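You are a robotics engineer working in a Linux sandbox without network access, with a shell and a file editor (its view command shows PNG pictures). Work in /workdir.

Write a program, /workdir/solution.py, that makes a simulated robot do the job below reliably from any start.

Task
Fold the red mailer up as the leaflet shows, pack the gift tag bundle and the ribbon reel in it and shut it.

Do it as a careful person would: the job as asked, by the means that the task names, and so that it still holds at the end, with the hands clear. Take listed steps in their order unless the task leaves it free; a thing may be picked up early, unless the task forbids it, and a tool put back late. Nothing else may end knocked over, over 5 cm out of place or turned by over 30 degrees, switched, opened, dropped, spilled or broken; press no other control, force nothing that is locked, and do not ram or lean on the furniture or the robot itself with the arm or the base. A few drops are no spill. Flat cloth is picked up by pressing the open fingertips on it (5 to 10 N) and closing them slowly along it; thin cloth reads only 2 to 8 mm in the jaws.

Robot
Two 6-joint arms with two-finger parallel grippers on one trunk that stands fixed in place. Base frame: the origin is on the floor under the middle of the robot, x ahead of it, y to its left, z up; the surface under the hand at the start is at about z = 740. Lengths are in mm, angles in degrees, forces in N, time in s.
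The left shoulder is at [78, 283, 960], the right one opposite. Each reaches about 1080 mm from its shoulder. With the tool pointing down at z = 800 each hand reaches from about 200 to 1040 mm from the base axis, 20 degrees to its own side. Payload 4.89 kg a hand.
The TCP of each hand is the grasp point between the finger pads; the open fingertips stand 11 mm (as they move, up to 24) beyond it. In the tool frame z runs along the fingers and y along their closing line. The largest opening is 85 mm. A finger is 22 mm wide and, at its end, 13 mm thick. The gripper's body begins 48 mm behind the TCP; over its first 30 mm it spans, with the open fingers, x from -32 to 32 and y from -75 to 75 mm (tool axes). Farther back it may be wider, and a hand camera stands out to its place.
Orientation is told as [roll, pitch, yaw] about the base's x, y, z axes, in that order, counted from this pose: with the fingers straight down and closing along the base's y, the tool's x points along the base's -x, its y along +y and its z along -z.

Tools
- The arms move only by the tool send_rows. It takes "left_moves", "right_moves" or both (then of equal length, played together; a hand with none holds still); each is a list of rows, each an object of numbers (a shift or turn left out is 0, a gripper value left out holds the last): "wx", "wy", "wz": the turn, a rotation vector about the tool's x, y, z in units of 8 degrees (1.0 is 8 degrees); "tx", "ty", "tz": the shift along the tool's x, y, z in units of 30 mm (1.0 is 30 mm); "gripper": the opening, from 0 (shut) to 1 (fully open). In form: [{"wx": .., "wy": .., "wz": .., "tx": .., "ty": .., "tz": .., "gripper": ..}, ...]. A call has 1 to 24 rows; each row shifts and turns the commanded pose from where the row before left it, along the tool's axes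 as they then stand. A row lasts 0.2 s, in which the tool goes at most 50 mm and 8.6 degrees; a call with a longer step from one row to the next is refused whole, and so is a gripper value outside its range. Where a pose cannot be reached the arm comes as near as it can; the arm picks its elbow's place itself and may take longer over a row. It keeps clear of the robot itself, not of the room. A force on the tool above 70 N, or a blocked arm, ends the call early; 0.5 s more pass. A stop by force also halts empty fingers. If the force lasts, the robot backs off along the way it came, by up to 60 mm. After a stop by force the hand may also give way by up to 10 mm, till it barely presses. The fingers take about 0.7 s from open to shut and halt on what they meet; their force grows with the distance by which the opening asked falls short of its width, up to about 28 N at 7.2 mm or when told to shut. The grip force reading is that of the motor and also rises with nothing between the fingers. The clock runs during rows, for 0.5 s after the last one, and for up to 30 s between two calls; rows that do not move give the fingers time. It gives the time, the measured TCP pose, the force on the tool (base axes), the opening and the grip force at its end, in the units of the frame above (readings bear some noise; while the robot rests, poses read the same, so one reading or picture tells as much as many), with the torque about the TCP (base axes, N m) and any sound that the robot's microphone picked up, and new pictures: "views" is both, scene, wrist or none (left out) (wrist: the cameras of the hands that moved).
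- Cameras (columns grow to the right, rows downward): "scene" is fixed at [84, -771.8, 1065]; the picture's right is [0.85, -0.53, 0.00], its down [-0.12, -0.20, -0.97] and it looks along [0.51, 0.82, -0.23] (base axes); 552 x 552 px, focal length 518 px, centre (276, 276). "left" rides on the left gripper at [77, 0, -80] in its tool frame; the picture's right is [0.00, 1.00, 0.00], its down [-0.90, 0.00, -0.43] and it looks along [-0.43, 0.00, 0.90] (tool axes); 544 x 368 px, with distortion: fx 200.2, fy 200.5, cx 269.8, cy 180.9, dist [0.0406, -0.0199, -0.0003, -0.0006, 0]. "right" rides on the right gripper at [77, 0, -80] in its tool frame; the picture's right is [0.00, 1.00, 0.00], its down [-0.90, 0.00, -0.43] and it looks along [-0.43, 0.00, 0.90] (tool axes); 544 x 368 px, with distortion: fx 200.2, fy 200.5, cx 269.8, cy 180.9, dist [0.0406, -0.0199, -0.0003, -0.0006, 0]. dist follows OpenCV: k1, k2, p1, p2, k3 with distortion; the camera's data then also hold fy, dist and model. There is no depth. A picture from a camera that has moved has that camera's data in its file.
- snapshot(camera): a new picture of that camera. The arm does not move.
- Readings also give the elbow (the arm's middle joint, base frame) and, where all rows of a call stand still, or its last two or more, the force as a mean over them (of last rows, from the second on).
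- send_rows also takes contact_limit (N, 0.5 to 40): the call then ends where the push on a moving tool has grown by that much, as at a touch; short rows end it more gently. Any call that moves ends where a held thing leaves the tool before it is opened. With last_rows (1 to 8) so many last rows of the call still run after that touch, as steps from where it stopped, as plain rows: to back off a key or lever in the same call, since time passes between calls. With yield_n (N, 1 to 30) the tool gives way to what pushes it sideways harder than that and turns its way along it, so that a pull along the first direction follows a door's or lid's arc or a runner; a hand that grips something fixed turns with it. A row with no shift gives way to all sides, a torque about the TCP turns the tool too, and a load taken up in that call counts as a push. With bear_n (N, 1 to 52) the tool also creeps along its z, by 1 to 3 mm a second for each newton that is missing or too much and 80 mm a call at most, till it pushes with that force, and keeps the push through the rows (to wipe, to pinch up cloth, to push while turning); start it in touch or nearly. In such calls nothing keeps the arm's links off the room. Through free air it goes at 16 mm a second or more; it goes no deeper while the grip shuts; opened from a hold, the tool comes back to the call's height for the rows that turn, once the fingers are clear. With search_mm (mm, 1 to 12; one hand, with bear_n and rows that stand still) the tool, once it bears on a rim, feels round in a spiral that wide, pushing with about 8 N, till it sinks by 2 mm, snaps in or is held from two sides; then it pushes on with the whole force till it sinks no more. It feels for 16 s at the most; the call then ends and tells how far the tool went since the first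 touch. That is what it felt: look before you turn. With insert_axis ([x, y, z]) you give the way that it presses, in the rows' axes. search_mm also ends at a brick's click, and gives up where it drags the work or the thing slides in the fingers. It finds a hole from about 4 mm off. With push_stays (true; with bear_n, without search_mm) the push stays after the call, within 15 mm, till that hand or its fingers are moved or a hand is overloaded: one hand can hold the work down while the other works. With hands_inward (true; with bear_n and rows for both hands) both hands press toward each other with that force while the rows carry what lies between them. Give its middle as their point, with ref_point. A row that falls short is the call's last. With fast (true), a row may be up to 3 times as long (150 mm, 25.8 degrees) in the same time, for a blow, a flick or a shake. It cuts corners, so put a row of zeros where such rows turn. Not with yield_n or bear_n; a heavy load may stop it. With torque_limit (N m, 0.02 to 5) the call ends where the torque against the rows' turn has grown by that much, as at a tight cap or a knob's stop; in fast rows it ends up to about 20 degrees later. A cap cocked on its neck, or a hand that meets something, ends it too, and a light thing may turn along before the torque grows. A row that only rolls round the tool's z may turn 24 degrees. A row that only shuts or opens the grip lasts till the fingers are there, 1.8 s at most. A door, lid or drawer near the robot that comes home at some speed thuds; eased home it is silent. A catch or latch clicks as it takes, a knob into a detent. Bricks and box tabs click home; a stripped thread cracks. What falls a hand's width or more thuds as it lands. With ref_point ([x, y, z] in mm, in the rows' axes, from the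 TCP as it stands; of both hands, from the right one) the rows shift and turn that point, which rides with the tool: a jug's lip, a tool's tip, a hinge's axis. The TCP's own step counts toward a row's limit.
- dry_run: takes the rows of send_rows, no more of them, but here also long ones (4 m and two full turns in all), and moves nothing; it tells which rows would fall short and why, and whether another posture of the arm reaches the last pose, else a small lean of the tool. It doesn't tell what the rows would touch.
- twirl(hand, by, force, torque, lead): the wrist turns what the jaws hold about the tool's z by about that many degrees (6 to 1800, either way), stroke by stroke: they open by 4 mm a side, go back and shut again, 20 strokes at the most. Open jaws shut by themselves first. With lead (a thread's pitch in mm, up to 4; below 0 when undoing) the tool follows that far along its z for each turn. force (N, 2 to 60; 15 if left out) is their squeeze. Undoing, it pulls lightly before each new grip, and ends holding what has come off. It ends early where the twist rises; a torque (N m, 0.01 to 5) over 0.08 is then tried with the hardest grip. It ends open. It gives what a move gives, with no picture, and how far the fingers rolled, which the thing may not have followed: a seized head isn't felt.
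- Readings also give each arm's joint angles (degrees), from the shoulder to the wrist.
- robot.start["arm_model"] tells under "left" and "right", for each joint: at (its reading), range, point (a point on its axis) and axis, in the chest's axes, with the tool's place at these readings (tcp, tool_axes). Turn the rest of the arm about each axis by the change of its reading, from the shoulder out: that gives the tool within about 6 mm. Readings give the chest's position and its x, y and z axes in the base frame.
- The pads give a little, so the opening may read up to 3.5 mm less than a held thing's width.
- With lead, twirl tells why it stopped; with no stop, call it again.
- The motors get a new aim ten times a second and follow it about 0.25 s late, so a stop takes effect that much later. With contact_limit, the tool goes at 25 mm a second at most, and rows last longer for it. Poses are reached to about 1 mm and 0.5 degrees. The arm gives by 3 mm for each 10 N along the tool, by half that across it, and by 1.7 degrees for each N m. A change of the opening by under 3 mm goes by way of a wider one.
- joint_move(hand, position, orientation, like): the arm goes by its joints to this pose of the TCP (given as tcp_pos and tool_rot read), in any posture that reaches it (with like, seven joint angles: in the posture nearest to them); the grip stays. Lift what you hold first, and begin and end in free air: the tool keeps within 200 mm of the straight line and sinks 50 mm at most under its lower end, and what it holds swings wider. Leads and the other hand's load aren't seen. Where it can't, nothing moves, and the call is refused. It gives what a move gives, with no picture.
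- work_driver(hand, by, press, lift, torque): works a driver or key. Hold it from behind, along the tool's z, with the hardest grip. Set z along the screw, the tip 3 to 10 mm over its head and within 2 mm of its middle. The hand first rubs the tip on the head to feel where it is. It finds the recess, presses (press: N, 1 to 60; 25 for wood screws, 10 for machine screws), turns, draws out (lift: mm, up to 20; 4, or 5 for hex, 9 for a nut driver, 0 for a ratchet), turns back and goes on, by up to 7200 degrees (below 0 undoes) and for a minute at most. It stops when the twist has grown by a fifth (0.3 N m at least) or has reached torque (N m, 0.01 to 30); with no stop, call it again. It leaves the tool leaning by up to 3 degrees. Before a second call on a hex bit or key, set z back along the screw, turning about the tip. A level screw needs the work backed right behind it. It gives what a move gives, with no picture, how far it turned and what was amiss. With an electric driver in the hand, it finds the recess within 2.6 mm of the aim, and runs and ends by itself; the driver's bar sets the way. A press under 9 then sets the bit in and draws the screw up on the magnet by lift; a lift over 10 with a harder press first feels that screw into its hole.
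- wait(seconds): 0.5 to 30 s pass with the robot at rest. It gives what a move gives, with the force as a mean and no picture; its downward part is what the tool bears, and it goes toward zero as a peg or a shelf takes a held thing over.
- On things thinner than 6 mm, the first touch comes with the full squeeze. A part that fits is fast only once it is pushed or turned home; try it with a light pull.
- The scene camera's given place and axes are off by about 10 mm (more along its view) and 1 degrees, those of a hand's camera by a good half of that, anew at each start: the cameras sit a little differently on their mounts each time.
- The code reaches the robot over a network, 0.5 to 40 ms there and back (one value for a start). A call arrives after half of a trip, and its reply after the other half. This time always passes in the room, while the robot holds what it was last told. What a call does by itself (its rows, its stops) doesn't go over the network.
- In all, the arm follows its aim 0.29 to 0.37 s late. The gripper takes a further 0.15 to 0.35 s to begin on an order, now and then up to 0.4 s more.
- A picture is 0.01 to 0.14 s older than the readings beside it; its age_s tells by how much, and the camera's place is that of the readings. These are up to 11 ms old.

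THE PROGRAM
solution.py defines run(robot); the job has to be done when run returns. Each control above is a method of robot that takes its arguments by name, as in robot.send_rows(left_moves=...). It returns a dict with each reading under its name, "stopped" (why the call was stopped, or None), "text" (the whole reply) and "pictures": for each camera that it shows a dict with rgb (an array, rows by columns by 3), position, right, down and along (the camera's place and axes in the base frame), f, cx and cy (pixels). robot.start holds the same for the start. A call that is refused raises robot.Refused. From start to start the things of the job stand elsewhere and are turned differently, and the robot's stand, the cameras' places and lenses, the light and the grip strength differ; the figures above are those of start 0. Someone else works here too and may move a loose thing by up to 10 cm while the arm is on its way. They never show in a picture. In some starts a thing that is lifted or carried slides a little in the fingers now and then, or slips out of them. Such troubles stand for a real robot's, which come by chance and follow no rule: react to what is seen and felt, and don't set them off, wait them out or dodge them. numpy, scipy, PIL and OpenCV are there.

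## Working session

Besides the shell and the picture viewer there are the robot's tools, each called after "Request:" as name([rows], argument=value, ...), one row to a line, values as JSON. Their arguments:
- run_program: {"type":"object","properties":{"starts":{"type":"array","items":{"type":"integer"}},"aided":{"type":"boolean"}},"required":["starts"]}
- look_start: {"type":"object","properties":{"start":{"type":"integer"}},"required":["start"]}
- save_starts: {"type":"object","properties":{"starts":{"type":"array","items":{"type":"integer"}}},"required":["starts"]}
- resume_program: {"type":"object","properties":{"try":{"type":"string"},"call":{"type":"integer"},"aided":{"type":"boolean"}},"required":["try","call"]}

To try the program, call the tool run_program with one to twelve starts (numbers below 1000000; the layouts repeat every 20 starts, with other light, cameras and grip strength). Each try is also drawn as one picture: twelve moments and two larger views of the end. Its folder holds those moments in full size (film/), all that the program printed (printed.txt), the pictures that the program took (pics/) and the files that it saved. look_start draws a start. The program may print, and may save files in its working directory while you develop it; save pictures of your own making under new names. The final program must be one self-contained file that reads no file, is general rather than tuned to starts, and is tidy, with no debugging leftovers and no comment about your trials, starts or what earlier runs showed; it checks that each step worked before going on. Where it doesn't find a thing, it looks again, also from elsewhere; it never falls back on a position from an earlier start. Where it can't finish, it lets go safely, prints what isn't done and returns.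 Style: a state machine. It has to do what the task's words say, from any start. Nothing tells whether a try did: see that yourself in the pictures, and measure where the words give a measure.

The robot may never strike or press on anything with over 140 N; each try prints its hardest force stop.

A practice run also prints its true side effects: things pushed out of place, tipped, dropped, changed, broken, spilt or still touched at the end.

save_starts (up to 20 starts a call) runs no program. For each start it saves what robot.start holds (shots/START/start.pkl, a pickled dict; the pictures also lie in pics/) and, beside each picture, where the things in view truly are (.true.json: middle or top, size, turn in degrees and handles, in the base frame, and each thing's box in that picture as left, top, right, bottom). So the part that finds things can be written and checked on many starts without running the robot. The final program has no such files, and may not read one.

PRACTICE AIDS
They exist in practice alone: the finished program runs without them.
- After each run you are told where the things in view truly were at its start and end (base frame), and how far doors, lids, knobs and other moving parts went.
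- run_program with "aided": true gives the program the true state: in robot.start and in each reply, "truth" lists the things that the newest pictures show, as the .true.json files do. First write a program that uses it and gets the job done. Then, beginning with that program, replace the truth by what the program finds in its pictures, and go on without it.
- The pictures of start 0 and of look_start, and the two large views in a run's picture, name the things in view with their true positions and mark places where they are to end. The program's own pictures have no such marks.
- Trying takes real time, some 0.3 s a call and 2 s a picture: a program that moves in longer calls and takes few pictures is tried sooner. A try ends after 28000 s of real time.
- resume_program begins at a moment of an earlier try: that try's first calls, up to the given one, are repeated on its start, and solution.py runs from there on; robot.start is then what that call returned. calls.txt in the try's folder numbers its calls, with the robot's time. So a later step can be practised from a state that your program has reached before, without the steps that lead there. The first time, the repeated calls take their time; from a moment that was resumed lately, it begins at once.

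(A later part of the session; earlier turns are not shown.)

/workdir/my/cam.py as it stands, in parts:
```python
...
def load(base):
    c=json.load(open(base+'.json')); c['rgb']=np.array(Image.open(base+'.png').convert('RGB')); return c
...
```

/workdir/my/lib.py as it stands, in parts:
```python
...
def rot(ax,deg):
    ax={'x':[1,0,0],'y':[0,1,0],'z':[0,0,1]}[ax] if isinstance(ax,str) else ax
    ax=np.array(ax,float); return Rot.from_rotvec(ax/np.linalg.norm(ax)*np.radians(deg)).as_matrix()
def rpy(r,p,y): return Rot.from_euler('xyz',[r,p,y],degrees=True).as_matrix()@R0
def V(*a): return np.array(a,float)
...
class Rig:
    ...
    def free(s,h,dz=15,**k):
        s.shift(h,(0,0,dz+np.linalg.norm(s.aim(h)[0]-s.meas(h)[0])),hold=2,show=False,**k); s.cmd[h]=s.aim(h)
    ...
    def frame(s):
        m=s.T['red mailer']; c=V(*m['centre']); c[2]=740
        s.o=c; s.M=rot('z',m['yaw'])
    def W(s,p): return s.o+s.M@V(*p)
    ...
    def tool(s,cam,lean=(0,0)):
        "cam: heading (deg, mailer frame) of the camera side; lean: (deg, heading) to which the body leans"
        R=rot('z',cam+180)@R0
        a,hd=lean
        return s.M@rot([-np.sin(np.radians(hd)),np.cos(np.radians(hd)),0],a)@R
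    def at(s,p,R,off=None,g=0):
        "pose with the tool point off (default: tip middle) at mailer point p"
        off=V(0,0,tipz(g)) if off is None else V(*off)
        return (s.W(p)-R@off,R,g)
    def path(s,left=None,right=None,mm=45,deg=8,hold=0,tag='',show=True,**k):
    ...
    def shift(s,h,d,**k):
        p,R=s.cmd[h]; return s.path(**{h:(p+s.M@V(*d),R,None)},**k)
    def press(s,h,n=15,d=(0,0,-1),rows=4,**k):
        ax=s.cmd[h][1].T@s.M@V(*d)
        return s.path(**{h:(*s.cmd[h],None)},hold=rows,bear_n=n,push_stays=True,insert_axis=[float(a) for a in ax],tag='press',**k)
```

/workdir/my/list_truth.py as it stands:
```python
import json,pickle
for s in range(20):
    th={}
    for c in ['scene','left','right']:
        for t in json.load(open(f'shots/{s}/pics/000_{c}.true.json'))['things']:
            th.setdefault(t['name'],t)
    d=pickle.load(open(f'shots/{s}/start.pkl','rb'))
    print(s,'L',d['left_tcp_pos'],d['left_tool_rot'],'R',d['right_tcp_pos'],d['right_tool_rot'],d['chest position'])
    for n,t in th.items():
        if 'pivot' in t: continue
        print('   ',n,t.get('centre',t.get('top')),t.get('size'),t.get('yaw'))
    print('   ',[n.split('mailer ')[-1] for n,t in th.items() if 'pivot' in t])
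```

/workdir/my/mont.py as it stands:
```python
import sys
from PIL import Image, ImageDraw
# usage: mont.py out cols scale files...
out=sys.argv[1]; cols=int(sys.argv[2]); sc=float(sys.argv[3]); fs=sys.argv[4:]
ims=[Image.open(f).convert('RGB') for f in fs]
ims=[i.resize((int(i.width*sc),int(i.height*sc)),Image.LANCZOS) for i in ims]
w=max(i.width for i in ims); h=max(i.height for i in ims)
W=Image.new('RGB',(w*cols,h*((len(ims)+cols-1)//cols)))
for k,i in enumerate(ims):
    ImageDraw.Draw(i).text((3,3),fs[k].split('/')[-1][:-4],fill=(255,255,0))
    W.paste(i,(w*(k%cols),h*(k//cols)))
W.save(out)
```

View /workdir/my/a.png

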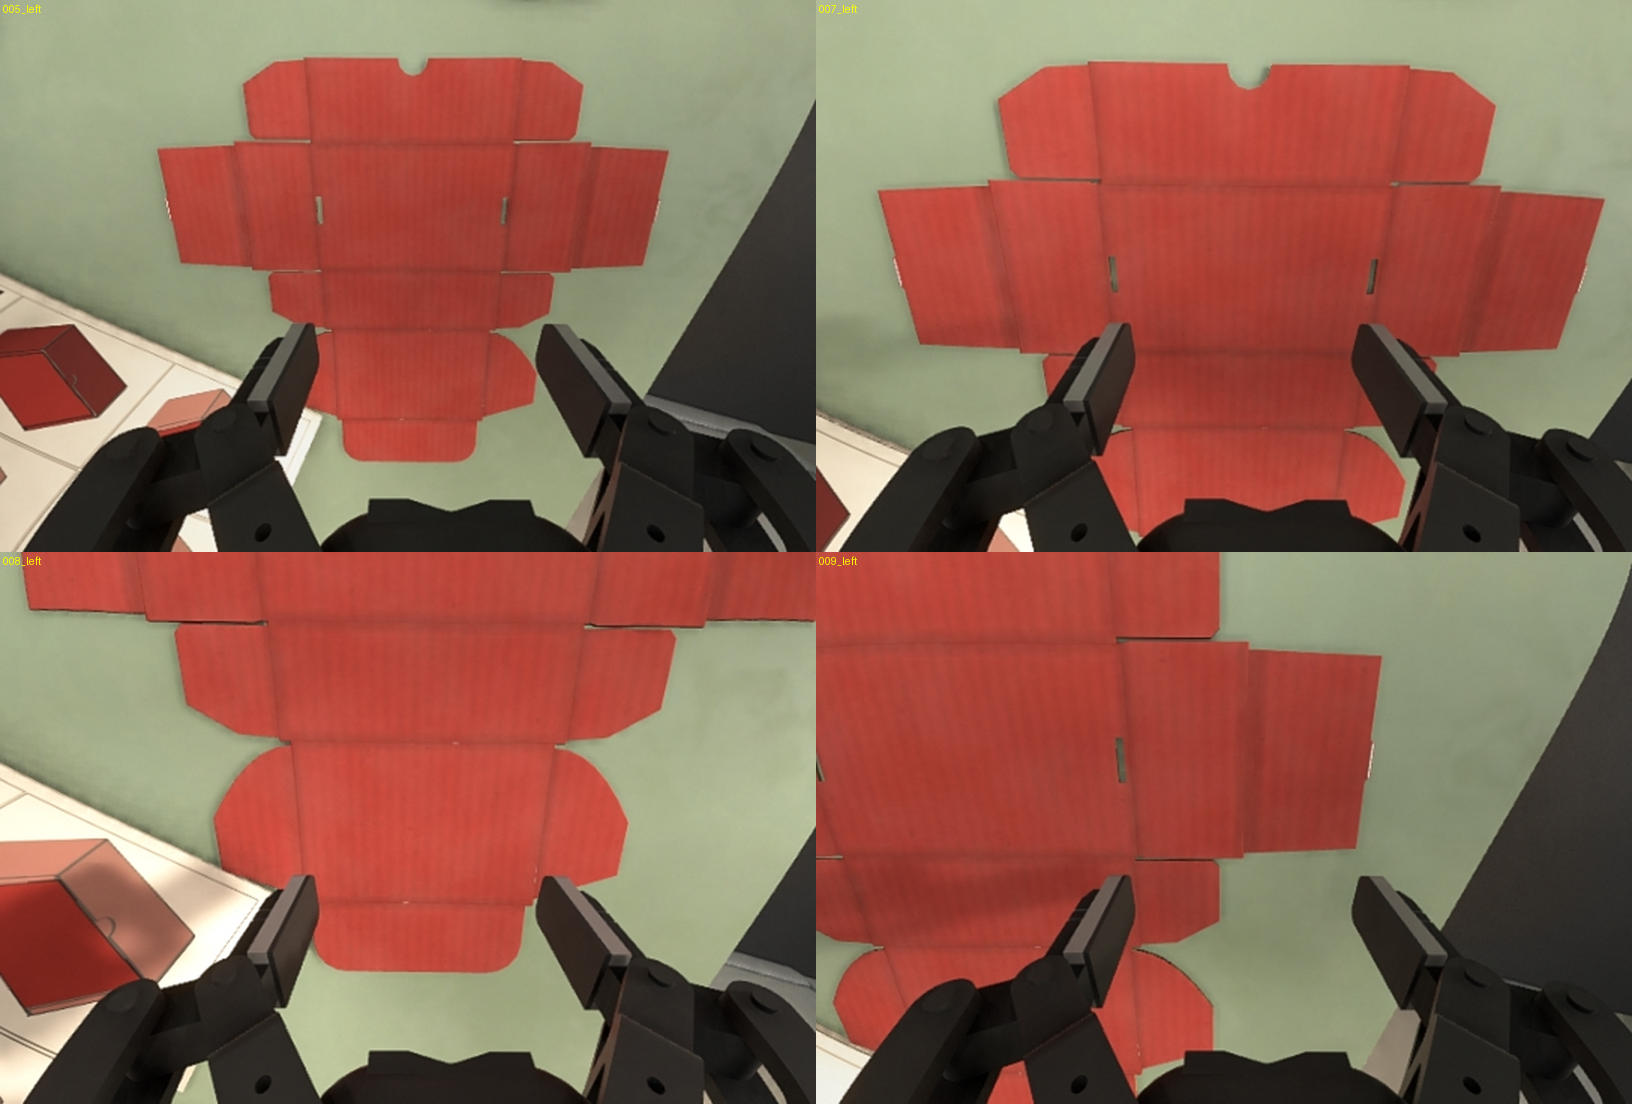

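```bash
cd /workdir; python3 my/mont.py my/b.png 2 1.5 runs/002_start15/pics/011_left.png runs/002_start15/pics/012_left.png runs/002_start15/pics/002_right.png runs/002_start15/pics/003_right.png; python3 my/list_truth.py
```

```text
0 L [560.6, 351.4, 982.5] [0.0, 0.0, 0.0] R [558.7, -46.1, 1057.3] [0.0, 0.0, 0.0] [0.0, -0.0, 960.1]
    red mailer [680.0, 227.0, 742.0] [161.0, 102.0, 2.0] -99.0
    gift tag bundle [520.0, 401.0, 748.0] [80.0, 44.0, 16.0] 109.0
    red mailer inside [684.0, 227.0, 743.0] [122.0, 76.0] -99.0
    ribbon reel [642.0, -355.0, 749.0] [52.0, 52.0, 18.0] 62.0
    ['left front ear', 'front wall', 'left outer wall', 'left wall top', 'left inner wall', 'left back ear', 'right front ear', 'back wall', 'right inner wall', 'right outer wall', 'right wall top', 'left lid wing']
1 L [618.4, 162.2, 1046.0] [0.0, 0.0, 0.0] R [673.3, -358.4, 994.7] [0.0, 0.0, 0.0] [-0.1, 0.0, 960.0]
    red mailer [554.0, -49.0, 741.0] [161.0, 102.0, 2.0] -155.0
    gift tag bundle [646.0, 222.0, 748.0] [80.0, 44.0, 16.0] -140.0
    red mailer inside [556.0, -52.0, 742.0] [122.0, 76.0] -155.0
    ribbon reel [445.0, -247.0, 749.0] [52.0, 52.0, 18.0] -36.0
    backing card [704.0, -640.0, 796.0] [140.0, 3.0, 100.0] -90.0
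    mountain card [656.0, -640.0, 796.0] [140.0, 3.0, 100.0] -90.0
    snow card [608.0, -640.0, 796.0] [140.0, 3.0, 100.0] -90.0
    ['tuck flap', 'lid', 'right lid wing', 'left front ear', 'left lid wing', 'left wall top', 'left inner wall', 'left outer wall', 'front wall']
2 L [581.0, 142.0, 1076.1] [0.0, 0.0, 0.0] R [593.4, -444.8, 1042.9] [0.0, 0.0, 0.0] [0.0, -0.0, 960.0]
    red mailer [540.0, -125.0, 741.0] [161.0, 102.0, 2.0] -148.0
    gift tag bundle [591.0, 203.0, 748.0] [80.0, 44.0, 16.0] 147.0
    red mailer inside [542.0, -129.0, 742.0] [122.0, 76.0] -148.0
    ribbon reel [465.0, -333.0, 749.0] [52.0, 52.0, 18.0] 82.0
    village card [610.0, -690.0, 796.0] [140.0, 3.0, 100.0] -90.0
    snow card [658.0, -690.0, 796.0] [140.0, 3.0, 100.0] -90.0
    mountain card [706.0, -690.0, 796.0] [140.0, 3.0, 100.0] -90.0
    backing card [754.0, -690.0, 796.0] [140.0, 3.0, 100.0] -90.0
    card holder [682.0, -690.0, 754.0] [90.0, 180.0, 28.0] -90.0
    ['tuck flap', 'right lid wing', 'lid', 'left front ear', 'right back ear', 'left inner wall', 'back wall']
3 L [560.9, 232.5, 1060.5] [0.0, 0.0, 0.0] R [687.5, -420.5, 1070.6] [0.0, 0.0, 0.0] [0.1, -0.1, 960.0]
    red mailer [682.0, -59.0, 741.0] [161.0, 102.0, 2.0] -132.0
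    gift tag bundle [642.0, 183.0, 748.0] [80.0, 44.0, 16.0] -122.0
    red mailer inside [685.0, -61.0, 742.0] [122.0, 76.0] -132.0
    ribbon reel [649.0, -303.0, 749.0] [52.0, 52.0, 18.0] -177.0
    snow card [708.0, -690.0, 796.0] [140.0, 3.0, 100.0] -90.0
    village card [660.0, -690.0, 796.0] [140.0, 3.0, 100.0] -90.0
    mountain card [756.0, -690.0, 796.0] [140.0, 3.0, 100.0] -90.0
    backing card [804.0, -690.0, 796.0] [140.0, 3.0, 100.0] -90.0
    card holder [732.0, -690.0, 754.0] [90.0, 180.0, 28.0] -90.0
    ['right lid wing', 'left front ear', 'front wall', 'right back ear', 'right inner wall', 'tuck flap', 'left wall top']
4 L [699.8, 296.9, 1044.0] [0.0, 0.0, 0.0] R [538.4, -155.9, 1062.4] [0.0, 0.0, 0.0] [-0.1, 0.1, 960.1]
    red mailer [585.0, 80.0, 741.0] [161.0, 102.0, 2.0] -175.0
    gift tag bundle [512.0, 331.0, 748.0] [80.0, 44.0, 16.0] 113.0
    red mailer inside [585.0, 76.0, 742.0] [122.0, 76.0] -175.0
    ribbon reel [665.0, -334.0, 749.0] [52.0, 52.0, 18.0] -73.0
    ['tuck flap', 'left front ear', 'right lid wing', 'lid', 'front wall', 'right back ear', 'back wall', 'left wall top', 'left lid wing', 'left outer wall', 'left inner wall', 'left back ear']
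5 L [549.2, 112.6, 1044.3] [0.0, 0.0, 0.0] R [629.6, -467.0, 1079.3] [0.0, 0.0, 0.0] [-0.0, 0.1, 959.9]
    red mailer [514.0, -97.0, 741.0] [161.0, 102.0, 2.0] -88.0
    gift tag bundle [454.0, 215.0, 748.0] [80.0, 44.0, 16.0] -24.0
    red mailer inside [518.0, -97.0, 742.0] [122.0, 76.0] -88.0
    ribbon reel [391.0, -356.0, 749.0] [52.0, 52.0, 18.0] 78.0
    backing card [654.0, -690.0, 796.0] [140.0, 3.0, 100.0] -90.0
    mountain card [606.0, -690.0, 796.0] [140.0, 3.0, 100.0] -90.0
    snow card [558.0, -690.0, 796.0] [140.0, 3.0, 100.0] -90.0
    ['left inner wall', 'left wall top', 'left outer wall', 'left back ear', 'left lid wing', 'left front ear', 'back wall', 'lid', 'front wall']
6 L [631.8, 329.0, 999.6] [0.0, 0.0, 0.0] R [555.3, -77.1, 1051.4] [0.0, 0.0, 0.0] [-0.0, 0.0, 959.9]
    red mailer [631.0, 94.0, 741.0] [161.0, 102.0, 2.0] 0.0
    gift tag bundle [537.0, 461.0, 748.0] [80.0, 44.0, 16.0] -159.0
    red mailer inside [631.0, 98.0, 742.0] [122.0, 76.0] 0.0
    ribbon reel [756.0, -186.0, 749.0] [52.0, 52.0, 18.0] -9.0
    ['tuck flap', 'lid', 'right lid wing', 'left lid wing', 'back wall', 'right back ear', 'left back ear', 'left front ear', 'front wall', 'left outer wall', 'left wall top', 'right outer wall']
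7 L [609.9, 271.7, 1037.8] [0.0, 0.0, 0.0] R [519.4, -210.7, 1052.0] [0.0, 0.0, 0.0] [0.0, 0.1, 959.9]
    red mailer [718.0, 35.0, 741.0] [161.0, 102.0, 2.0] -174.0
    gift tag bundle [708.0, 229.0, 748.0] [80.0, 44.0, 16.0] -11.0
    red mailer inside [718.0, 31.0, 742.0] [122.0, 76.0] -174.0
    ribbon reel [673.0, -324.0, 749.0] [52.0, 52.0, 18.0] -169.0
    ['right front ear', 'right lid wing', 'front wall', 'right back ear', 'tuck flap', 'right inner wall', 'left front ear', 'right outer wall', 'lid', 'right wall top', 'back wall', 'left outer wall']
8 L [531.8, 177.1, 1071.9] [0.0, 0.0, 0.0] R [664.0, -379.8, 1071.6] [-0.1, 0.0, 0.1] [0.0, 0.0, 960.2]
    red mailer [459.0, -51.0, 741.0] [161.0, 102.0, 2.0] -72.0
    gift tag bundle [399.0, 186.0, 748.0] [80.0, 44.0, 16.0] -179.0
    red mailer inside [463.0, -49.0, 742.0] [122.0, 76.0] -72.0
    ribbon reel [448.0, -265.0, 749.0] [52.0, 52.0, 18.0] 156.0
    backing card [654.0, -690.0, 796.0] [140.0, 3.0, 100.0] -90.0
    ['left lid wing', 'left back ear', 'left inner wall', 'left wall top', 'left outer wall', 'lid', 'back wall', 'tuck flap', 'right inner wall', 'left front ear', 'right wall top']
9 L [620.5, 314.0, 1060.6] [0.0, 0.0, 0.0] R [594.4, -285.6, 1076.7] [0.0, 0.0, 0.0] [-0.1, 0.0, 959.8]
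    red mailer [620.0, 6.0, 741.0] [161.0, 102.0, 2.0] -116.0
    gift tag bundle [777.0, 259.0, 748.0] [80.0, 44.0, 16.0] -160.0
    red mailer inside [623.0, 4.0, 742.0] [122.0, 76.0] -116.0
    ribbon reel [649.0, -264.0, 749.0] [52.0, 52.0, 18.0] -115.0
    village card [660.0, -590.0, 796.0] [140.0, 3.0, 100.0] -90.0
    ['left inner wall', 'right inner wall', 'left front ear', 'left wall top', 'right wall top', 'right back ear', 'right lid wing', 'left outer wall', 'right outer wall', 'right front ear', 'left back ear']
10 L [543.9, 135.2, 1025.3] [0.0, 0.0, 0.0] R [537.6, -314.5, 1047.5] [0.0, 0.0, 0.0] [0.1, -0.1, 959.7]
    red mailer [511.0, -78.0, 741.0] [161.0, 102.0, 2.0] -152.0
    gift tag bundle [577.0, 169.0, 748.0] [80.0, 44.0, 16.0] -123.0
    red mailer inside [513.0, -82.0, 742.0] [122.0, 76.0] -152.0
    ribbon reel [383.0, -291.0, 749.0] [52.0, 52.0, 18.0] 25.0
    ['left front ear', 'right lid wing', 'tuck flap', 'lid', 'front wall', 'left wall top', 'left outer wall', 'left inner wall', 'right back ear', 'back wall', 'left lid wing', 'right outer wall']
11 L [557.6, 56.0, 1051.3] [0.0, 0.0, 0.0] R [605.6, -517.4, 1045.5] [0.0, 0.0, 0.0] [0.0, -0.0, 959.9]
    red mailer [485.0, -163.0, 741.0] [161.0, 102.0, 2.0] -96.0
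    gift tag bundle [565.0, 97.0, 748.0] [80.0, 44.0, 16.0] -63.0
    red mailer inside [489.0, -164.0, 742.0] [122.0, 76.0] -96.0
    ribbon reel [396.0, -442.0, 749.0] [52.0, 52.0, 18.0] 45.0
    backing card [654.0, -740.0, 796.0] [140.0, 3.0, 100.0] -90.0
    mountain card [606.0, -740.0, 796.0] [140.0, 3.0, 100.0] -90.0
    snow card [558.0, -740.0, 796.0] [140.0, 3.0, 100.0] -90.0
    village card [510.0, -740.0, 796.0] [140.0, 3.0, 100.0] -90.0
    card holder [582.0, -740.0, 754.0] [90.0, 180.0, 28.0] -90.0
    ['left inner wall', 'left wall top', 'left outer wall', 'left back ear', 'left lid wing', 'left front ear', 'right inner wall']
12 L [564.8, 263.5, 1001.8] [0.0, 0.0, 0.0] R [538.0, -157.5, 1061.1] [0.0, 0.0, 0.0] [-0.0, -0.1, 960.1]
    red mailer [420.0, 60.0, 741.0] [161.0, 102.0, 2.0] -35.0
    gift tag bundle [369.0, 268.0, 748.0] [80.0, 44.0, 16.0] 59.0
    red mailer inside [423.0, 63.0, 742.0] [122.0, 76.0] -35.0
    ribbon reel [432.0, -340.0, 749.0] [52.0, 52.0, 18.0] -25.0
    ['tuck flap', 'lid', 'right lid wing', 'left lid wing', 'back wall', 'right back ear', 'left back ear', 'right inner wall', 'right front ear', 'right wall top', 'right outer wall', 'left outer wall']
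13 L [555.9, 70.8, 1032.0] [0.0, 0.0, 0.0] R [574.5, -423.3, 1004.3] [0.1, 0.0, 0.1] [-0.1, -0.2, 959.9]
    red mailer [589.0, -81.0, 741.0] [161.0, 102.0, 2.0] -153.0
    gift tag bundle [493.0, 80.0, 748.0] [80.0, 44.0, 16.0] -149.0
    red mailer inside [591.0, -85.0, 742.0] [122.0, 76.0] -153.0
    ribbon reel [558.0, -414.0, 749.0] [52.0, 52.0, 18.0] 150.0
    village card [610.0, -690.0, 796.0] [140.0, 3.0, 100.0] -90.0
    snow card [658.0, -690.0, 796.0] [140.0, 3.0, 100.0] -90.0
    ['front wall', 'left front ear', 'right lid wing', 'tuck flap', 'right front ear', 'left outer wall', 'lid', 'left wall top', 'right back ear', 'left inner wall']
14 L [518.5, 213.0, 1012.4] [0.0, 0.0, 0.0] R [657.7, -340.7, 1066.5] [0.0, 0.0, 0.0] [-0.1, -0.0, 959.9]
    red mailer [536.0, 14.0, 741.0] [161.0, 102.0, 2.0] -55.0
    gift tag bundle [715.0, 290.0, 748.0] [80.0, 44.0, 16.0] 138.0
    red mailer inside [540.0, 17.0, 742.0] [122.0, 76.0] -55.0
    ribbon reel [641.0, -270.0, 749.0] [52.0, 52.0, 18.0] -10.0
    ['left back ear', 'left lid wing', 'left inner wall', 'left wall top', 'left outer wall', 'back wall', 'lid', 'left front ear', 'tuck flap', 'front wall', 'right lid wing', 'right back ear']
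15 L [640.8, 264.8, 1073.1] [0.0, 0.0, 0.0] R [675.9, -246.4, 1011.8] [0.0, 0.0, 0.0] [-0.1, -0.1, 960.1]
    red mailer [592.0, 114.0, 741.0] [161.0, 102.0, 2.0] -73.0
    gift tag bundle [399.0, 152.0, 748.0] [80.0, 44.0, 16.0] 99.0
    red mailer inside [595.0, 115.0, 742.0] [122.0, 76.0] -73.0
    ribbon reel [552.0, -259.0, 749.0] [52.0, 52.0, 18.0] -157.0
    mailer leaflet [862.0, -136.0, 873.0] [420.0, 193.0, 265.0] -102.0
    ['left back ear', 'right inner wall', 'left lid wing', 'left wall top', 'left outer wall', 'left inner wall', 'right wall top', 'back wall', 'lid', 'left front ear', 'right outer wall']
16 L [642.8, 73.3, 993.2] [0.0, 0.0, 0.0] R [482.4, -351.4, 1004.4] [0.0, 0.0, 0.0] [-0.1, -0.0, 960.2]
    red mailer [563.0, -152.0, 741.0] [161.0, 102.0, 2.0] -59.0
    gift tag bundle [638.0, 242.0, 748.0] [80.0, 44.0, 16.0] -118.0
    red mailer inside [567.0, -150.0, 742.0] [122.0, 76.0] -59.0
    ribbon reel [517.0, -448.0, 749.0] [52.0, 52.0, 18.0] -131.0
    ['left lid wing', 'left back ear', 'right front ear', 'lid', 'tuck flap', 'front wall', 'back wall', 'left wall top', 'left inner wall', 'left outer wall', 'right wall top', 'right outer wall']
17 L [592.9, 288.9, 973.7] [0.0, 0.0, 0.1] R [688.5, -293.3, 976.8] [0.0, 0.0, 0.0] [-0.1, 0.0, 959.9]
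    red mailer [630.0, -1.0, 741.0] [161.0, 102.0, 2.0] -81.0
    gift tag bundle [768.0, 221.0, 748.0] [80.0, 44.0, 16.0] 45.0
    red mailer inside [634.0, 0.0, 742.0] [122.0, 76.0] -81.0
    ribbon reel [583.0, -248.0, 749.0] [52.0, 52.0, 18.0] 157.0
    ['left inner wall', 'right inner wall', 'left wall top', 'right wall top', 'left outer wall', 'right outer wall', 'left back ear', 'left front ear', 'right back ear', 'right front ear', 'left lid wing', 'right lid wing']
18 L [603.8, 301.6, 1020.1] [0.0, 0.0, 0.0] R [536.4, -162.6, 1045.0] [0.0, 0.0, 0.0] [-0.0, -0.1, 960.1]
    red mailer [515.0, 26.0, 741.0] [161.0, 102.0, 2.0] -136.0
    gift tag bundle [422.0, 458.0, 748.0] [80.0, 44.0, 16.0] -63.0
    red mailer inside [518.0, 23.0, 742.0] [122.0, 76.0] -136.0
    ribbon reel [567.0, -308.0, 749.0] [52.0, 52.0, 18.0] 93.0
    mailer leaflet [824.0, 229.0, 873.0] [420.0, 193.0, 265.0] -90.0
    ['right lid wing', 'right back ear', 'left inner wall', 'left front ear', 'lid', 'left wall top', 'back wall', 'tuck flap', 'right outer wall', 'right wall top', 'right inner wall']
19 L [611.9, 372.9, 1061.9] [0.0, 0.0, 0.0] R [670.4, -207.3, 1040.2] [0.0, 0.0, 0.0] [-0.2, -0.0, 960.0]
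    red mailer [547.0, 45.0, 741.0] [161.0, 102.0, 2.0] 152.0
    gift tag bundle [497.0, 334.0, 748.0] [80.0, 44.0, 16.0] -139.0
    red mailer inside [545.0, 41.0, 742.0] [122.0, 76.0] 152.0
    ribbon reel [624.0, -136.0, 749.0] [52.0, 52.0, 18.0] -169.0
    mailer leaflet [894.0, -2.0, 873.0] [420.0, 193.0, 265.0] -98.0
    ['left lid wing', 'left back ear', 'left inner wall', 'left wall top', 'left outer wall', 'lid', 'tuck flap', 'back wall', 'right front ear', 'left front ear', 'front wall']
```

View /workdir/my/b.png

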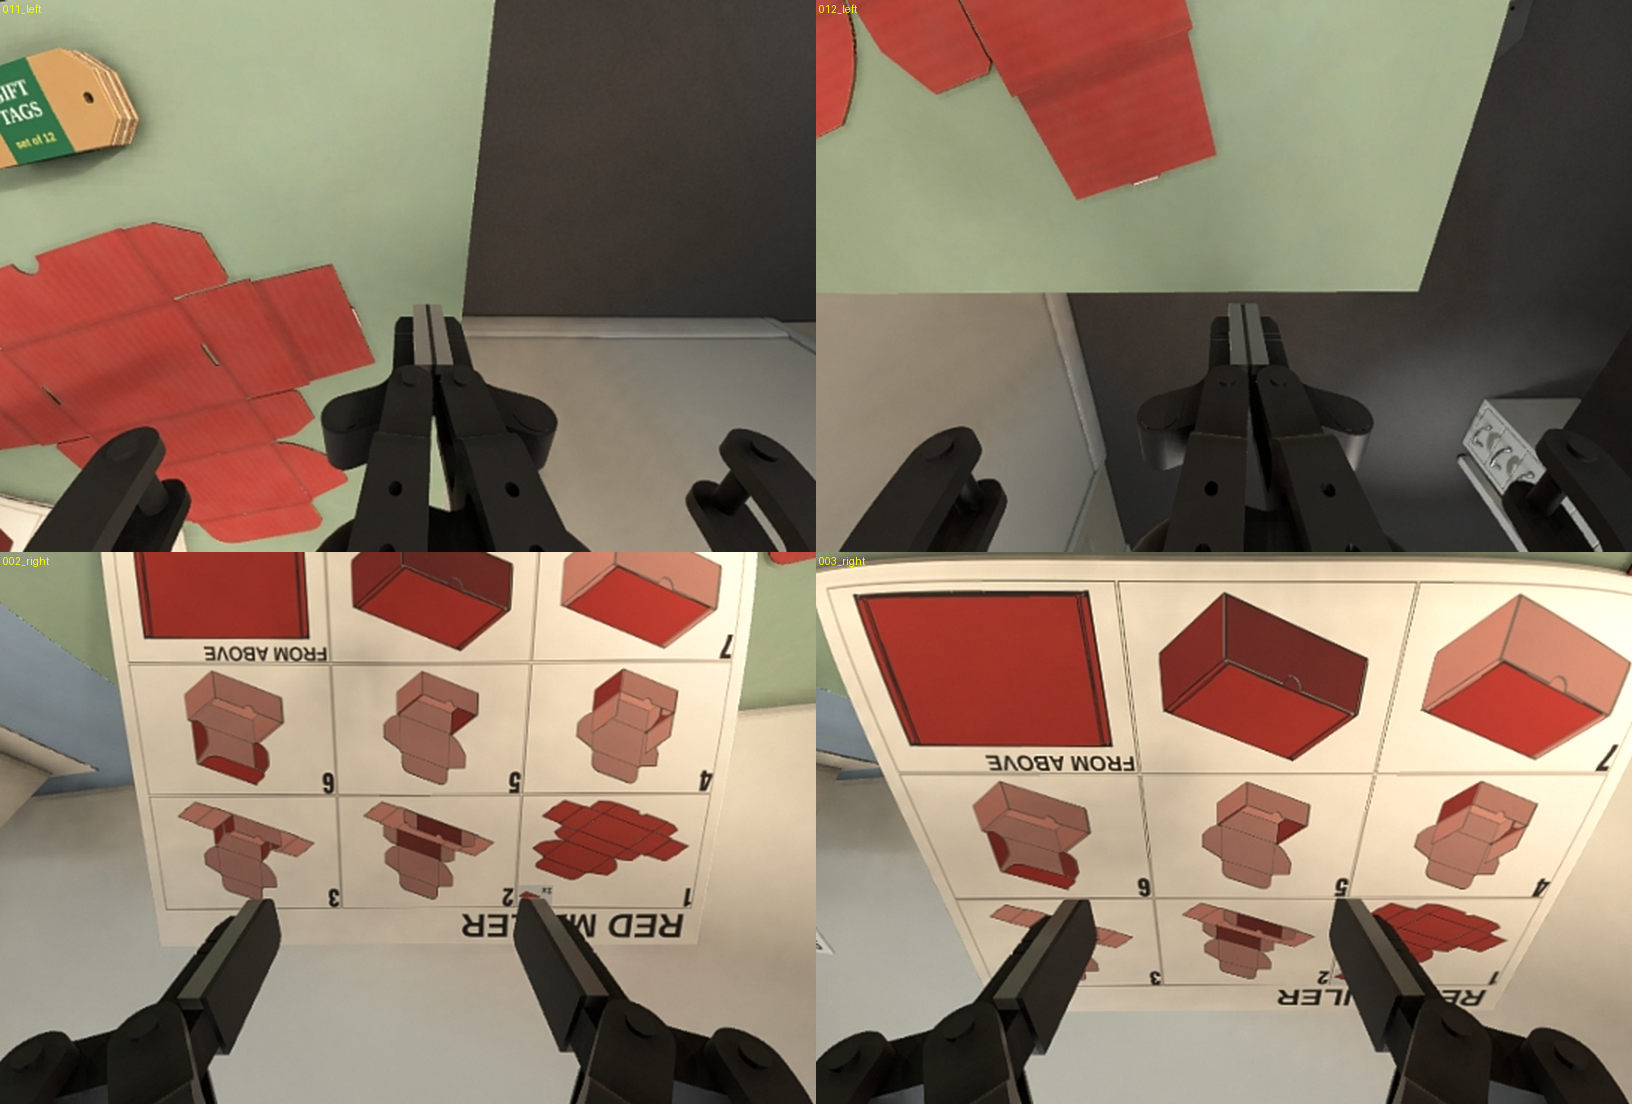

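View /workdir/my/scenes0.png

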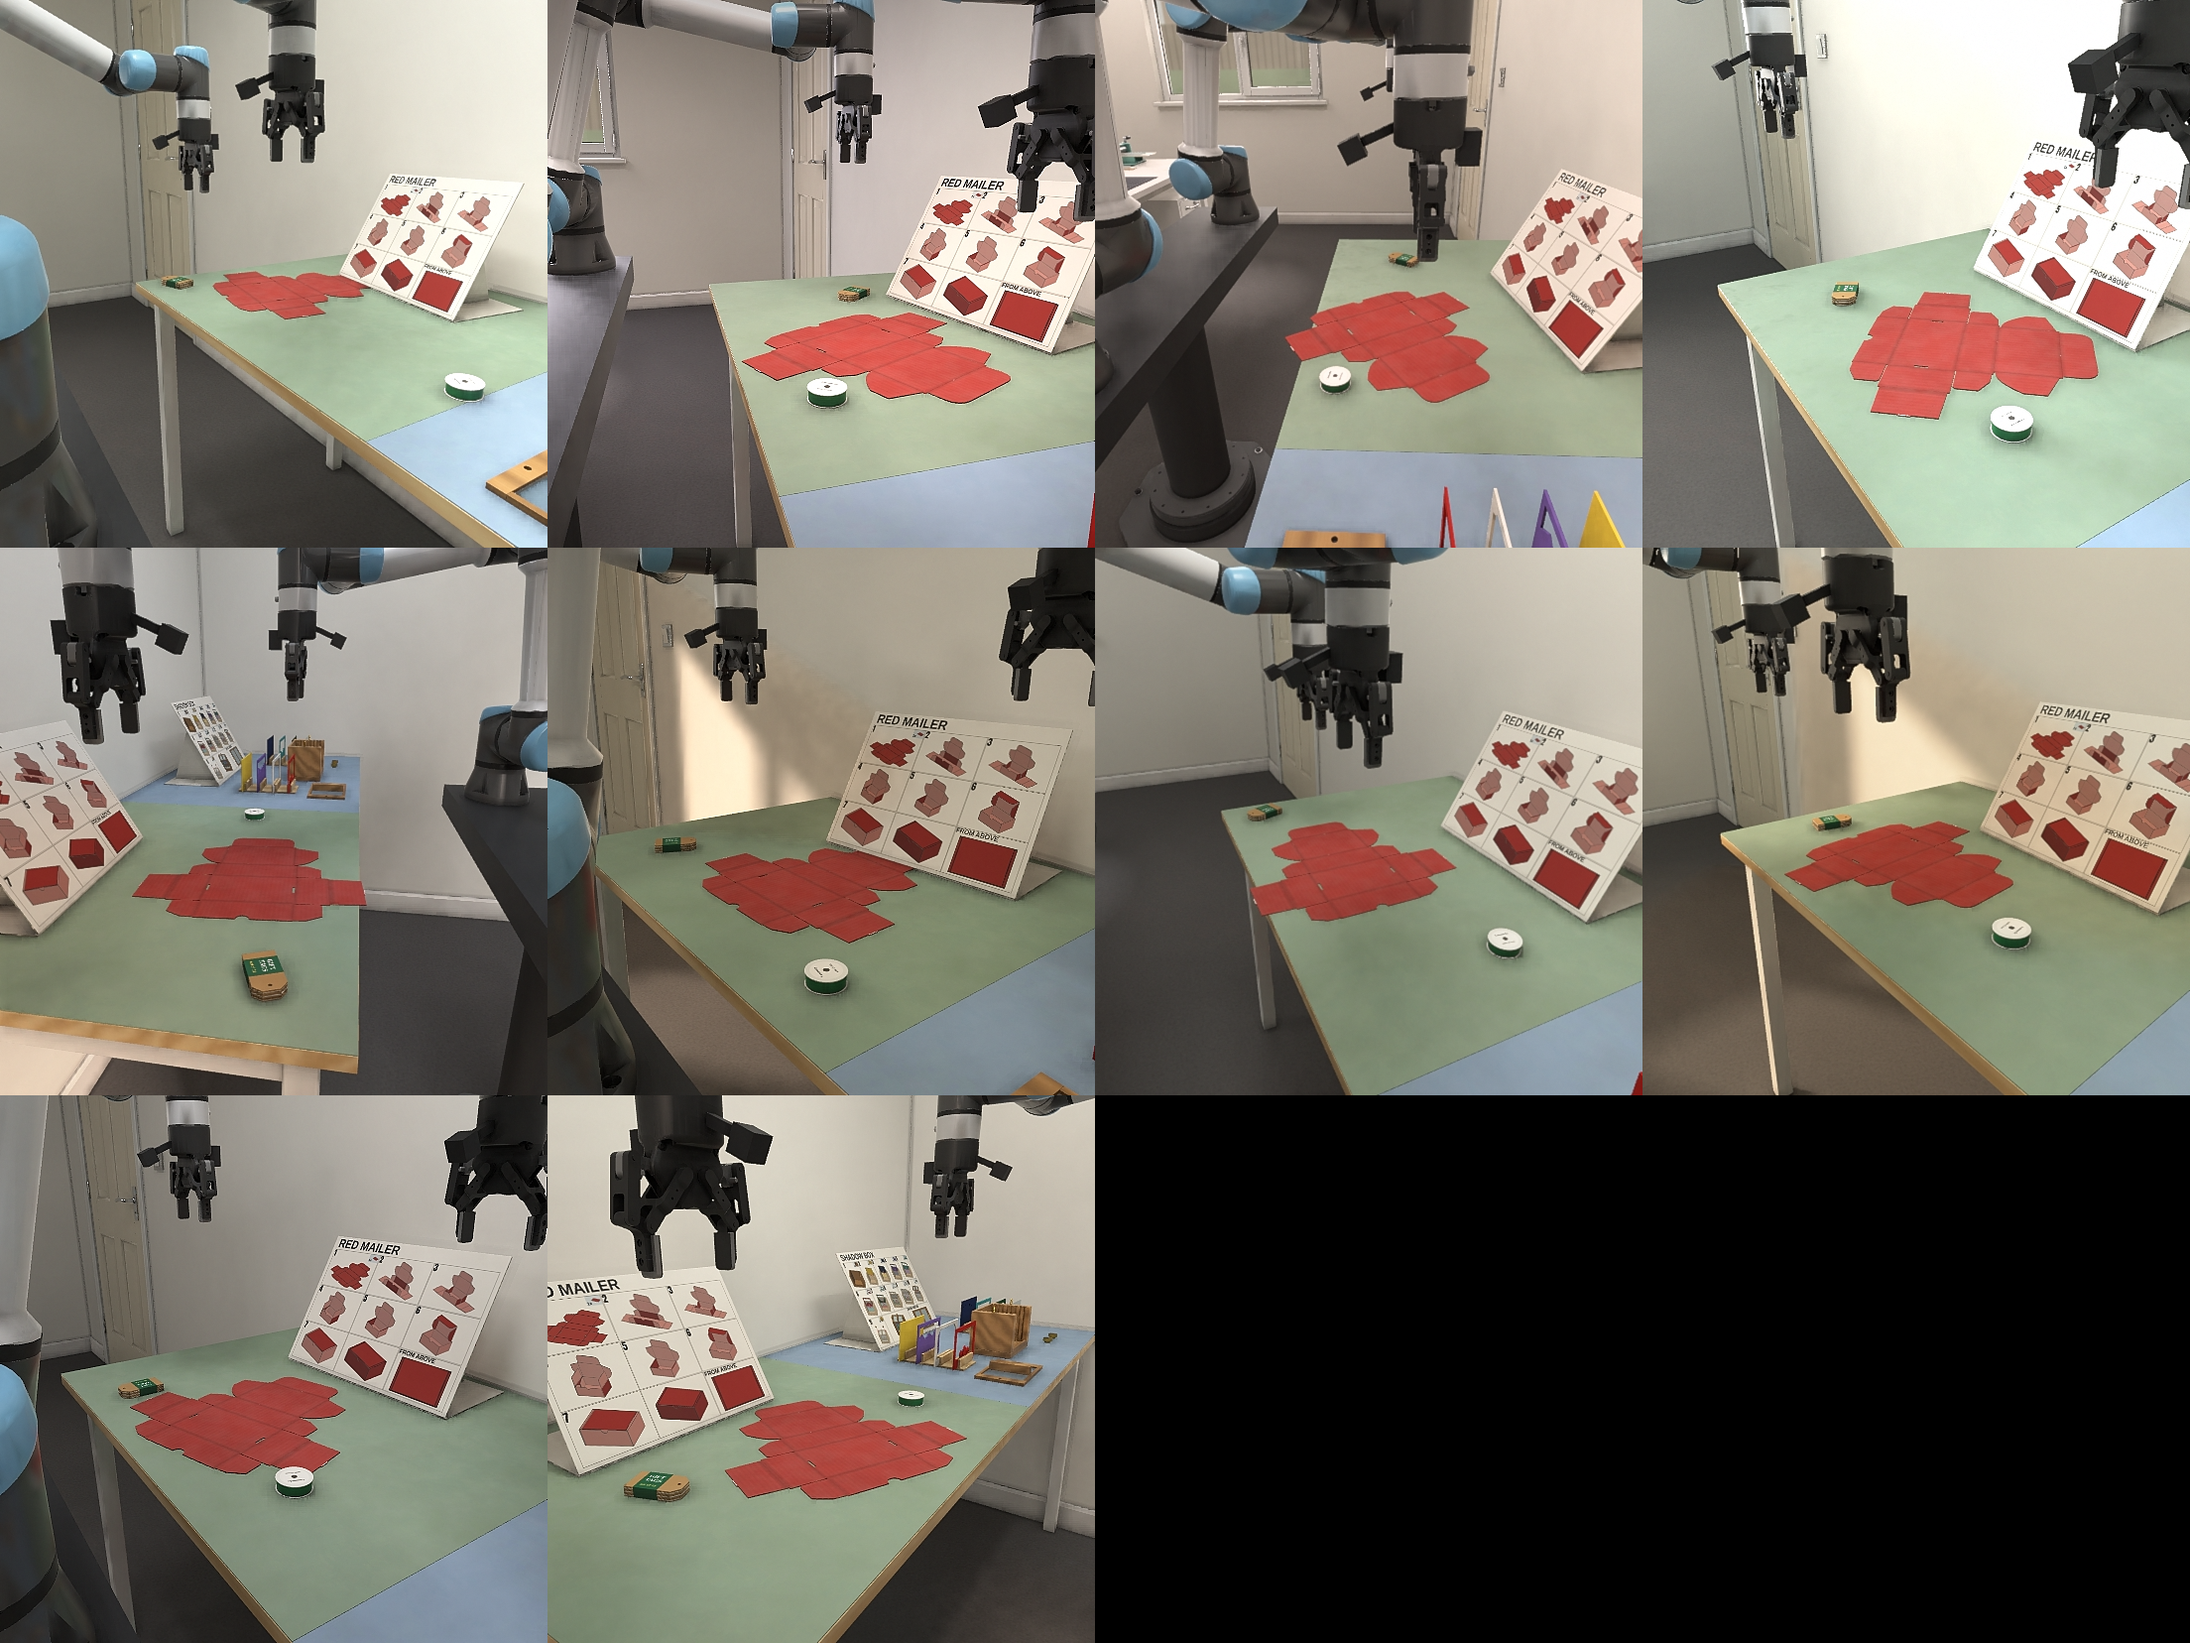

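```bash
cd /workdir; python3 - <<'E'
import pickle
s=pickle.load(open('shots/17/start.pkl','rb'))
import pprint; pprint.pprint(s['arm_model'],width=200,compact=True)
print({k:(v if k!='rgb' else v.shape) for k,v in s['pictures']['left'].items()})
print(list(s.keys()))
E
cat > my/e2.py <<'E'
def run(robot):
    s=Rig(robot); s.frame()
    def base(p,yaw=0,pitch=0,roll=0,g=1): return (V(*p),rpy(roll,pitch,yaw),g)
    s.path(left=base((560,330,1000)),right=base((560,-330,1000)),views='both')
    for h,o,sg in(('left','right',1),('right','left',-1)):
        c=s.W((0,60,0))
        for yaw,z,pitch in((0,170,15),(-sg*70,200,10),(sg*60,150,10)):
            R=rpy(0,pitch,yaw); cam=c+V(0,0,z+80)-rot('z',yaw)@V(10,0,0)
            s.path(**{h:(cam-R@V(77,0,-80),R,1)},hold=1,views='wrist',show=False)
        s.path(**{h:base((560,sg*330,1000))},show=False)
    h='left'
    for p,n in(((0,20),8),((0,80),8),((0,80),20),((0,80),3)):
        s.frame()
        R=s.tool(-90+20)
        s.path(left=[s.at((*p,60),R,g=1),s.at((*p,6),R,g=1)],show=False)
        s.press(h,n,rows=3)
        P,R,_=*s.cmd[h],0
        s.path(left=(P+V(-15,0,0),rot('z',-40)@R,1),tag='turn -40')
        s.path(left=(P+V(-15,0,0),R,1),tag='turn back')
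        s.free(h)
E
cat my/lib.py my/e2.py > solution.py
```

```text
{'left': {'at': [-0.29, 10.25, 0.0, 104.24, 114.51, 89.98, -0.26],
          'axis': [[0.0, 0.0, -1.0], [-0.0051, 1.0, 0.0], [0.0, 0.0, 0.0], [-0.0051, 1.0, 0.0], [0.0051, -1.0, 0.0], [1.0, 0.0051, 0.0004], [-0.0004, 0.0003, 1.0]],
          'point': [[60.0, 420.0, 0.0], [60.7, 282.0, 0.0], [60.7, 282.0, 0.0], [135.6, 413.4, 418.2], [492.4, 415.2, 255.7], [493.0, 288.2, 255.7], [593.1, 288.7, 155.8]],
          'range': [[-170.0, 170.0], [-95.0, 112.0], [0.0, 0.0], [2.0, 164.0], [-66.0, 273.0], [-170.0, 170.0], [-175.0, 175.0]],
          'slides': [False, False, False, False, False, False, False],
          'tcp': [593.1, 288.6, 13.7],
          'tool_axes': [[-1.0, -0.0006, -0.0004], [-0.0006, 1.0, -0.0003], [0.0004, -0.0003, -1.0]]},
 'right': {'at': [-0.68, 21.96, 0.0, 88.24, 110.21, 90.01, -0.71],
           'axis': [[0.0, 0.0, 1.0], [0.0119, 0.9999, 0.0], [0.0, 0.0, 0.0], [0.0119, 0.9999, 0.0], [-0.0119, -0.9999, 0.0], [-0.9999, 0.0119, -0.0001], [0.0001, -0.0001, -1.0]],
           'point': [[60.0, -420.0, 0.0], [61.6, -282.0, 0.0], [61.6, -282.0, 0.0], [219.0, -414.9, 394.2], [586.8, -419.3, 258.8], [588.4, -292.3, 258.8], [688.4, -293.5, 158.8]],
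           'range': [[-170.0, 170.0], [-95.0, 112.0], [0.0, 0.0], [2.0, 164.0], [-66.0, 273.0], [-170.0, 170.0], [-175.0, 175.0]],
           'slides': [False, False, False, False, False, False, False],
           'tcp': [688.4, -293.5, 16.8],
           'tool_axes': [[-1.0, -0.0004, -0.0001], [-0.0004, 1.0, -0.0001], [0.0001, -0.0001, -1.0]]}}
{'position': array([ 516. ,  288.4, 1054.3]), 'right': array([-5.0e-04,  1.0e+00,  1.3e-03]), 'down': array([ 9.027e-01, -1.000e-04,  4.301e-01]), 'along': array([ 0.4301,  0.0014, -0.9027]), 'f': 200.2, 'cx': 269.8, 'cy': 180.9, 'fy': 200.5, 'dist': array([ 0.0406, -0.0199, -0.0003, -0.0006,  0.    ]), 'model': 'radial', 'age_s': 0.023, 'rgb': (368, 544, 3)}
['stopped', 'text', 'time', 'left_tcp_pos', 'left_tool_rot', 'left_force', 'left_ft_torque', 'left_opening', 'left_grasp_force', 'left_joint angles', 'left_elbow', 'right_tcp_pos', 'right_tool_rot', 'right_force', 'right_ft_torque', 'right_opening', 'right_grasp_force', 'right_joint angles', 'right_elbow', 'chest position', 'chest axes', 'pictures', 'arm_model']
```

Request:
run_program(starts=[17], aided=true)

```text
start 17: the program ran to its end; ended at 56 s after 29 calls; force stops 0; side effects: none; picture: runs/010_start17/film.png
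truly, at the start (base frame, mm): red mailer middle [630.0, -1.0, 741.0], turned -81.0 degrees; gift tag bundle middle [768.0, 221.0, 748.0], turned 45.0 degrees; red mailer inside top [634.0, 0.0, 742.0], turned -81.0 degrees; ribbon reel middle [583.0, -248.0, 749.0], turned 157.0 degrees; red mailer left inner wall middle [604.0, 167.0, 741.0], turned to -0.0 degrees (shut 90.0, open 0.0); red mailer right inner wall middle [655.0, -170.0, 741.0], turned to -0.0 degrees (shut 90.0, open 0.0); red mailer left wall top middle [608.0, 138.0, 741.0], turned to -0.0 degrees (shut 90.0, open 0.0); red mailer right wall top middle [651.0, -140.0, 741.0], turned to -0.0 degrees (shut 90.0, open 0.0); red mailer left outer wall middle [613.0, 107.0, 741.0], turned to -0.0 degrees (shut 90.0, open 0.0); red mailer right outer wall middle [646.0, -109.0, 741.0], turned to -0.0 degrees (shut 90.0, open 0.0); red mailer left back ear middle [691.0, 110.0, 741.0], turned to 0.0 degrees (shut 90.0, open 0.0); red mailer left front ear middle [537.0, 87.0, 741.0], turned to -0.0 degrees (shut 90.0, open 0.0); red mailer right back ear middle [722.0, -89.0, 741.0], turned to 0.0 degrees (shut 90.0, open 0.0); red mailer right front ear middle [568.0, -112.0, 741.0], turned to -0.0 degrees (shut 90.0, open 0.0); red mailer left lid wing middle [773.0, 115.0, 741.0], turned to 0.0 degrees (shut 90.0, open 0.0); red mailer right lid wing middle [801.0, -70.0, 741.0], turned to 0.0 degrees (shut 90.0, open 0.0)
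truly, at the end (base frame, mm): red mailer middle [612.0, 18.0, 741.0], turned -95.0 degrees; gift tag bundle middle [768.0, 221.0, 748.0], turned 45.0 degrees; red mailer inside top [616.0, 18.0, 742.0], turned -95.0 degrees; ribbon reel middle [583.0, -248.0, 749.0], turned 157.0 degrees; red mailer back wall middle [691.0, 12.0, 741.0], turned to -0.0 degrees (shut 90.0, open 0.0); red mailer lid middle [769.0, 5.0, 741.0], turned to 0.0 degrees (shut 90.0, open 0.0); red mailer right back ear middle [681.0, -88.0, 741.0], turned to 0.2 degrees (shut 90.0, open 0.0); red mailer left back ear middle [697.0, 112.0, 741.0], turned to 0.1 degrees (shut 90.0, open 0.0); red mailer right outer wall middle [603.0, -91.0, 741.0], turned to 0.0 degrees (shut 90.0, open 0.0); red mailer right lid wing middle [763.0, -88.0, 741.0], turned to 0.1 degrees (shut 90.0, open 0.0); red mailer left outer wall middle [621.0, 127.0, 741.0], turned to 0.0 degrees (shut 90.0, open 0.0); red mailer left lid wing middle [778.0, 99.0, 741.0], turned to 0.1 degrees (shut 90.0, open 0.0); red mailer front wall middle [533.0, 25.0, 741.0], turned to 0.1 degrees (shut 90.0, open 0.0); red mailer right wall top middle [600.0, -122.0, 741.0], turned to -0.0 degrees (shut 90.0, open 0.0); red mailer left wall top middle [623.0, 158.0, 741.0], turned to -0.0 degrees (shut 90.0, open 0.0); red mailer tuck flap middle [844.0, -1.0, 741.0], turned to -0.0 degrees (shut 90.0, open 0.0)
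truly, parts that move: red mailer left inner wall turns from 90 (shut) to 0 (open) degrees: -0 at the start, -0 to -0 on the way, -0 at the end; red mailer right inner wall turns from 90 (shut) to 0 (open) degrees: -0 at the start, -0 to -0 on the way, -0 at the end; red mailer left wall top turns from 90 (shut) to 0 (open) degrees: -0 at the start, -0 to -0 on the way, -0 at the end; red mailer right wall top turns from 90 (shut) to 0 (open) degrees: -0 at the start, -0 to -0 on the way, -0 at the end; red mailer left outer wall turns from 90 (shut) to 0 (open) degrees: -0 at the start, -0 to 0.1 on the way, 0 at the end; red mailer right outer wall turns from 90 (shut) to 0 (open) degrees: -0 at the start, -0 to 0.2 on the way, 0 at the end; red mailer left back ear turns from 90 (shut) to 0 (open) degrees: 0 at the start, 0 to 0.1 on the way, 0.1 at the end; red mailer left front ear turns from 90 (shut) to 0 (open) degrees: -0 at the start, -0 to -0 on the way, 0 at the end
#1 2s  | L tip[-337.8  -16.6  248.1] F[-0.  -0.2  0.4] o85 | R tip[ 314.9 -120.3  249.8] F[ 1.   0.3 -0.9] o85  M[0. 0. 1.] y-81 t0
#11 29s press | L tip[ 0.2 20.7  1.5] F[-1.1 -1.8  6.6] o86  M[0. 0. 1.] y-81 t0
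#12 31s turn -40 | L tip[-1.4  6.5  1.4] F[1.5 1.8 7.2] o86  M[-1.3 -1.8  1. ] y-82 t0
#13 33s turn back | L tip[-1.5  6.6  1.6] F[-1.3  0.9  8.7] o86  M[ 0.2 -5.1  1. ] y-81 t0
#16 37s press | L tip[-0.5 81.   1.5] F[-0.9 -1.3  5.3] o86  M[0. 0. 1.] y-81 t0
#17 39s turn -40 | L tip[-2.9 67.5  1.2] F[1.9 0.6 9.7] o86  M[-16.2  -6.5   1. ] y-91 t0
#18 40s turn back | L tip[-4.4 67.   1.1] F[-2.2  2.3 10.1] o86  M[-12.4  -8.2   1. ] y-88 t0
#21 44s press | L tip[ 1.4 79.8  1.1] F[-1.7 -4.  13.1] o86 ERR4  M[0. 0. 1.] y-88 t0
#22 46s turn -40 | L tip[ 1.8 67.3 -0.2] F[ 1.   2.3 14.7] o88 ERR3  M[-3.1 -1.9  1. ] y-91 t0
#23 48s turn back | L tip[ 0.6 66.1 -1.2] F[-0.1  1.  15.1] o88  M[-3.1 -1.9  1. ] y-91 t0
#26 52s press | L tip[ 0.7 81.3  1.7] F[-0.  -0.4  0.3] o86  M[0. 0. 1.] y-91 t0
#27 53s turn -40 | L tip[-0.  65.8  1.8] F[-0.1  0.5  0.5] o86  M[-8.  -0.1  1. ] y-96 t0
#28 55s turn back | L tip[ 0.9 65.8  1.8] F[-0.6 -0.   0.1] o86  M[-6.  -0.1  1. ] y-95 t0
```

```bash
cd /workdir; cat runs/010_start17/calls.txt | head -12; cat > my/e2.py <<'E'
def run(robot):
    s=Rig(robot); s.frame()
    def base(p,yaw=0,pitch=0,roll=0,g=1): return (V(*p),rpy(roll,pitch,yaw),g)
    h='left'
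    R=s.tool(-90)
    s.path(left=[s.at((0,45,60),R,g=0),s.at((0,45,6),R,g=0)],show=False)
    s.press(h,10,rows=3)
    s.shift(h,(0,-40,0),mm=10,tag='drag -40')
    s.shift(h,(0,20,0),mm=20,tag='drag +20')
    s.free(h,40)
    s.frame()
    # two hands
    s.path(left=[s.at((-150,0,60),R),s.at((-150,0,5),R)],right=[s.at((150,0,160),R),s.at((150,0,5),R)],show=False)
    s.path(left=(*s.cmd['left'],0),right=(*s.cmd['right'],0),hold=3,bear_n=8,tag='both')
    def turn(a0,a1,**k):
        w={h:[] for h in('left','right')}
        for a in np.linspace(a0,a1,9)[1:]:
            for h in w:
                p,Rr=C[h]; w[h].append((s.o+rot('z',a)@(p-s.o),rot('z',a)@Rr,0))
        s.path(**w,tag=f'turn {a1}',**k)
    C=dict(s.cmd)
    turn(0,-30); turn(-30,0,bear_n=8)
    s.path(left=(s.cmd['left'][0]+V(0,0,30),s.cmd['left'][1],0),right=(s.cmd['right'][0]+V(0,0,30),s.cmd['right'][1],0),tag='up')
E
cat my/lib.py my/e2.py > solution.py
```

```text
1 1.5 s send_rows
2 4.2 s send_rows
3 6.8 s send_rows
4 11.1 s send_rows
5 13.3 s send_rows
6 16.0 s send_rows
7 18.6 s send_rows
8 22.8 s send_rows
9 25.1 s send_rows
10 27.9 s send_rows
11 29.3 s send_rows
12 31.2 s send_rows
```

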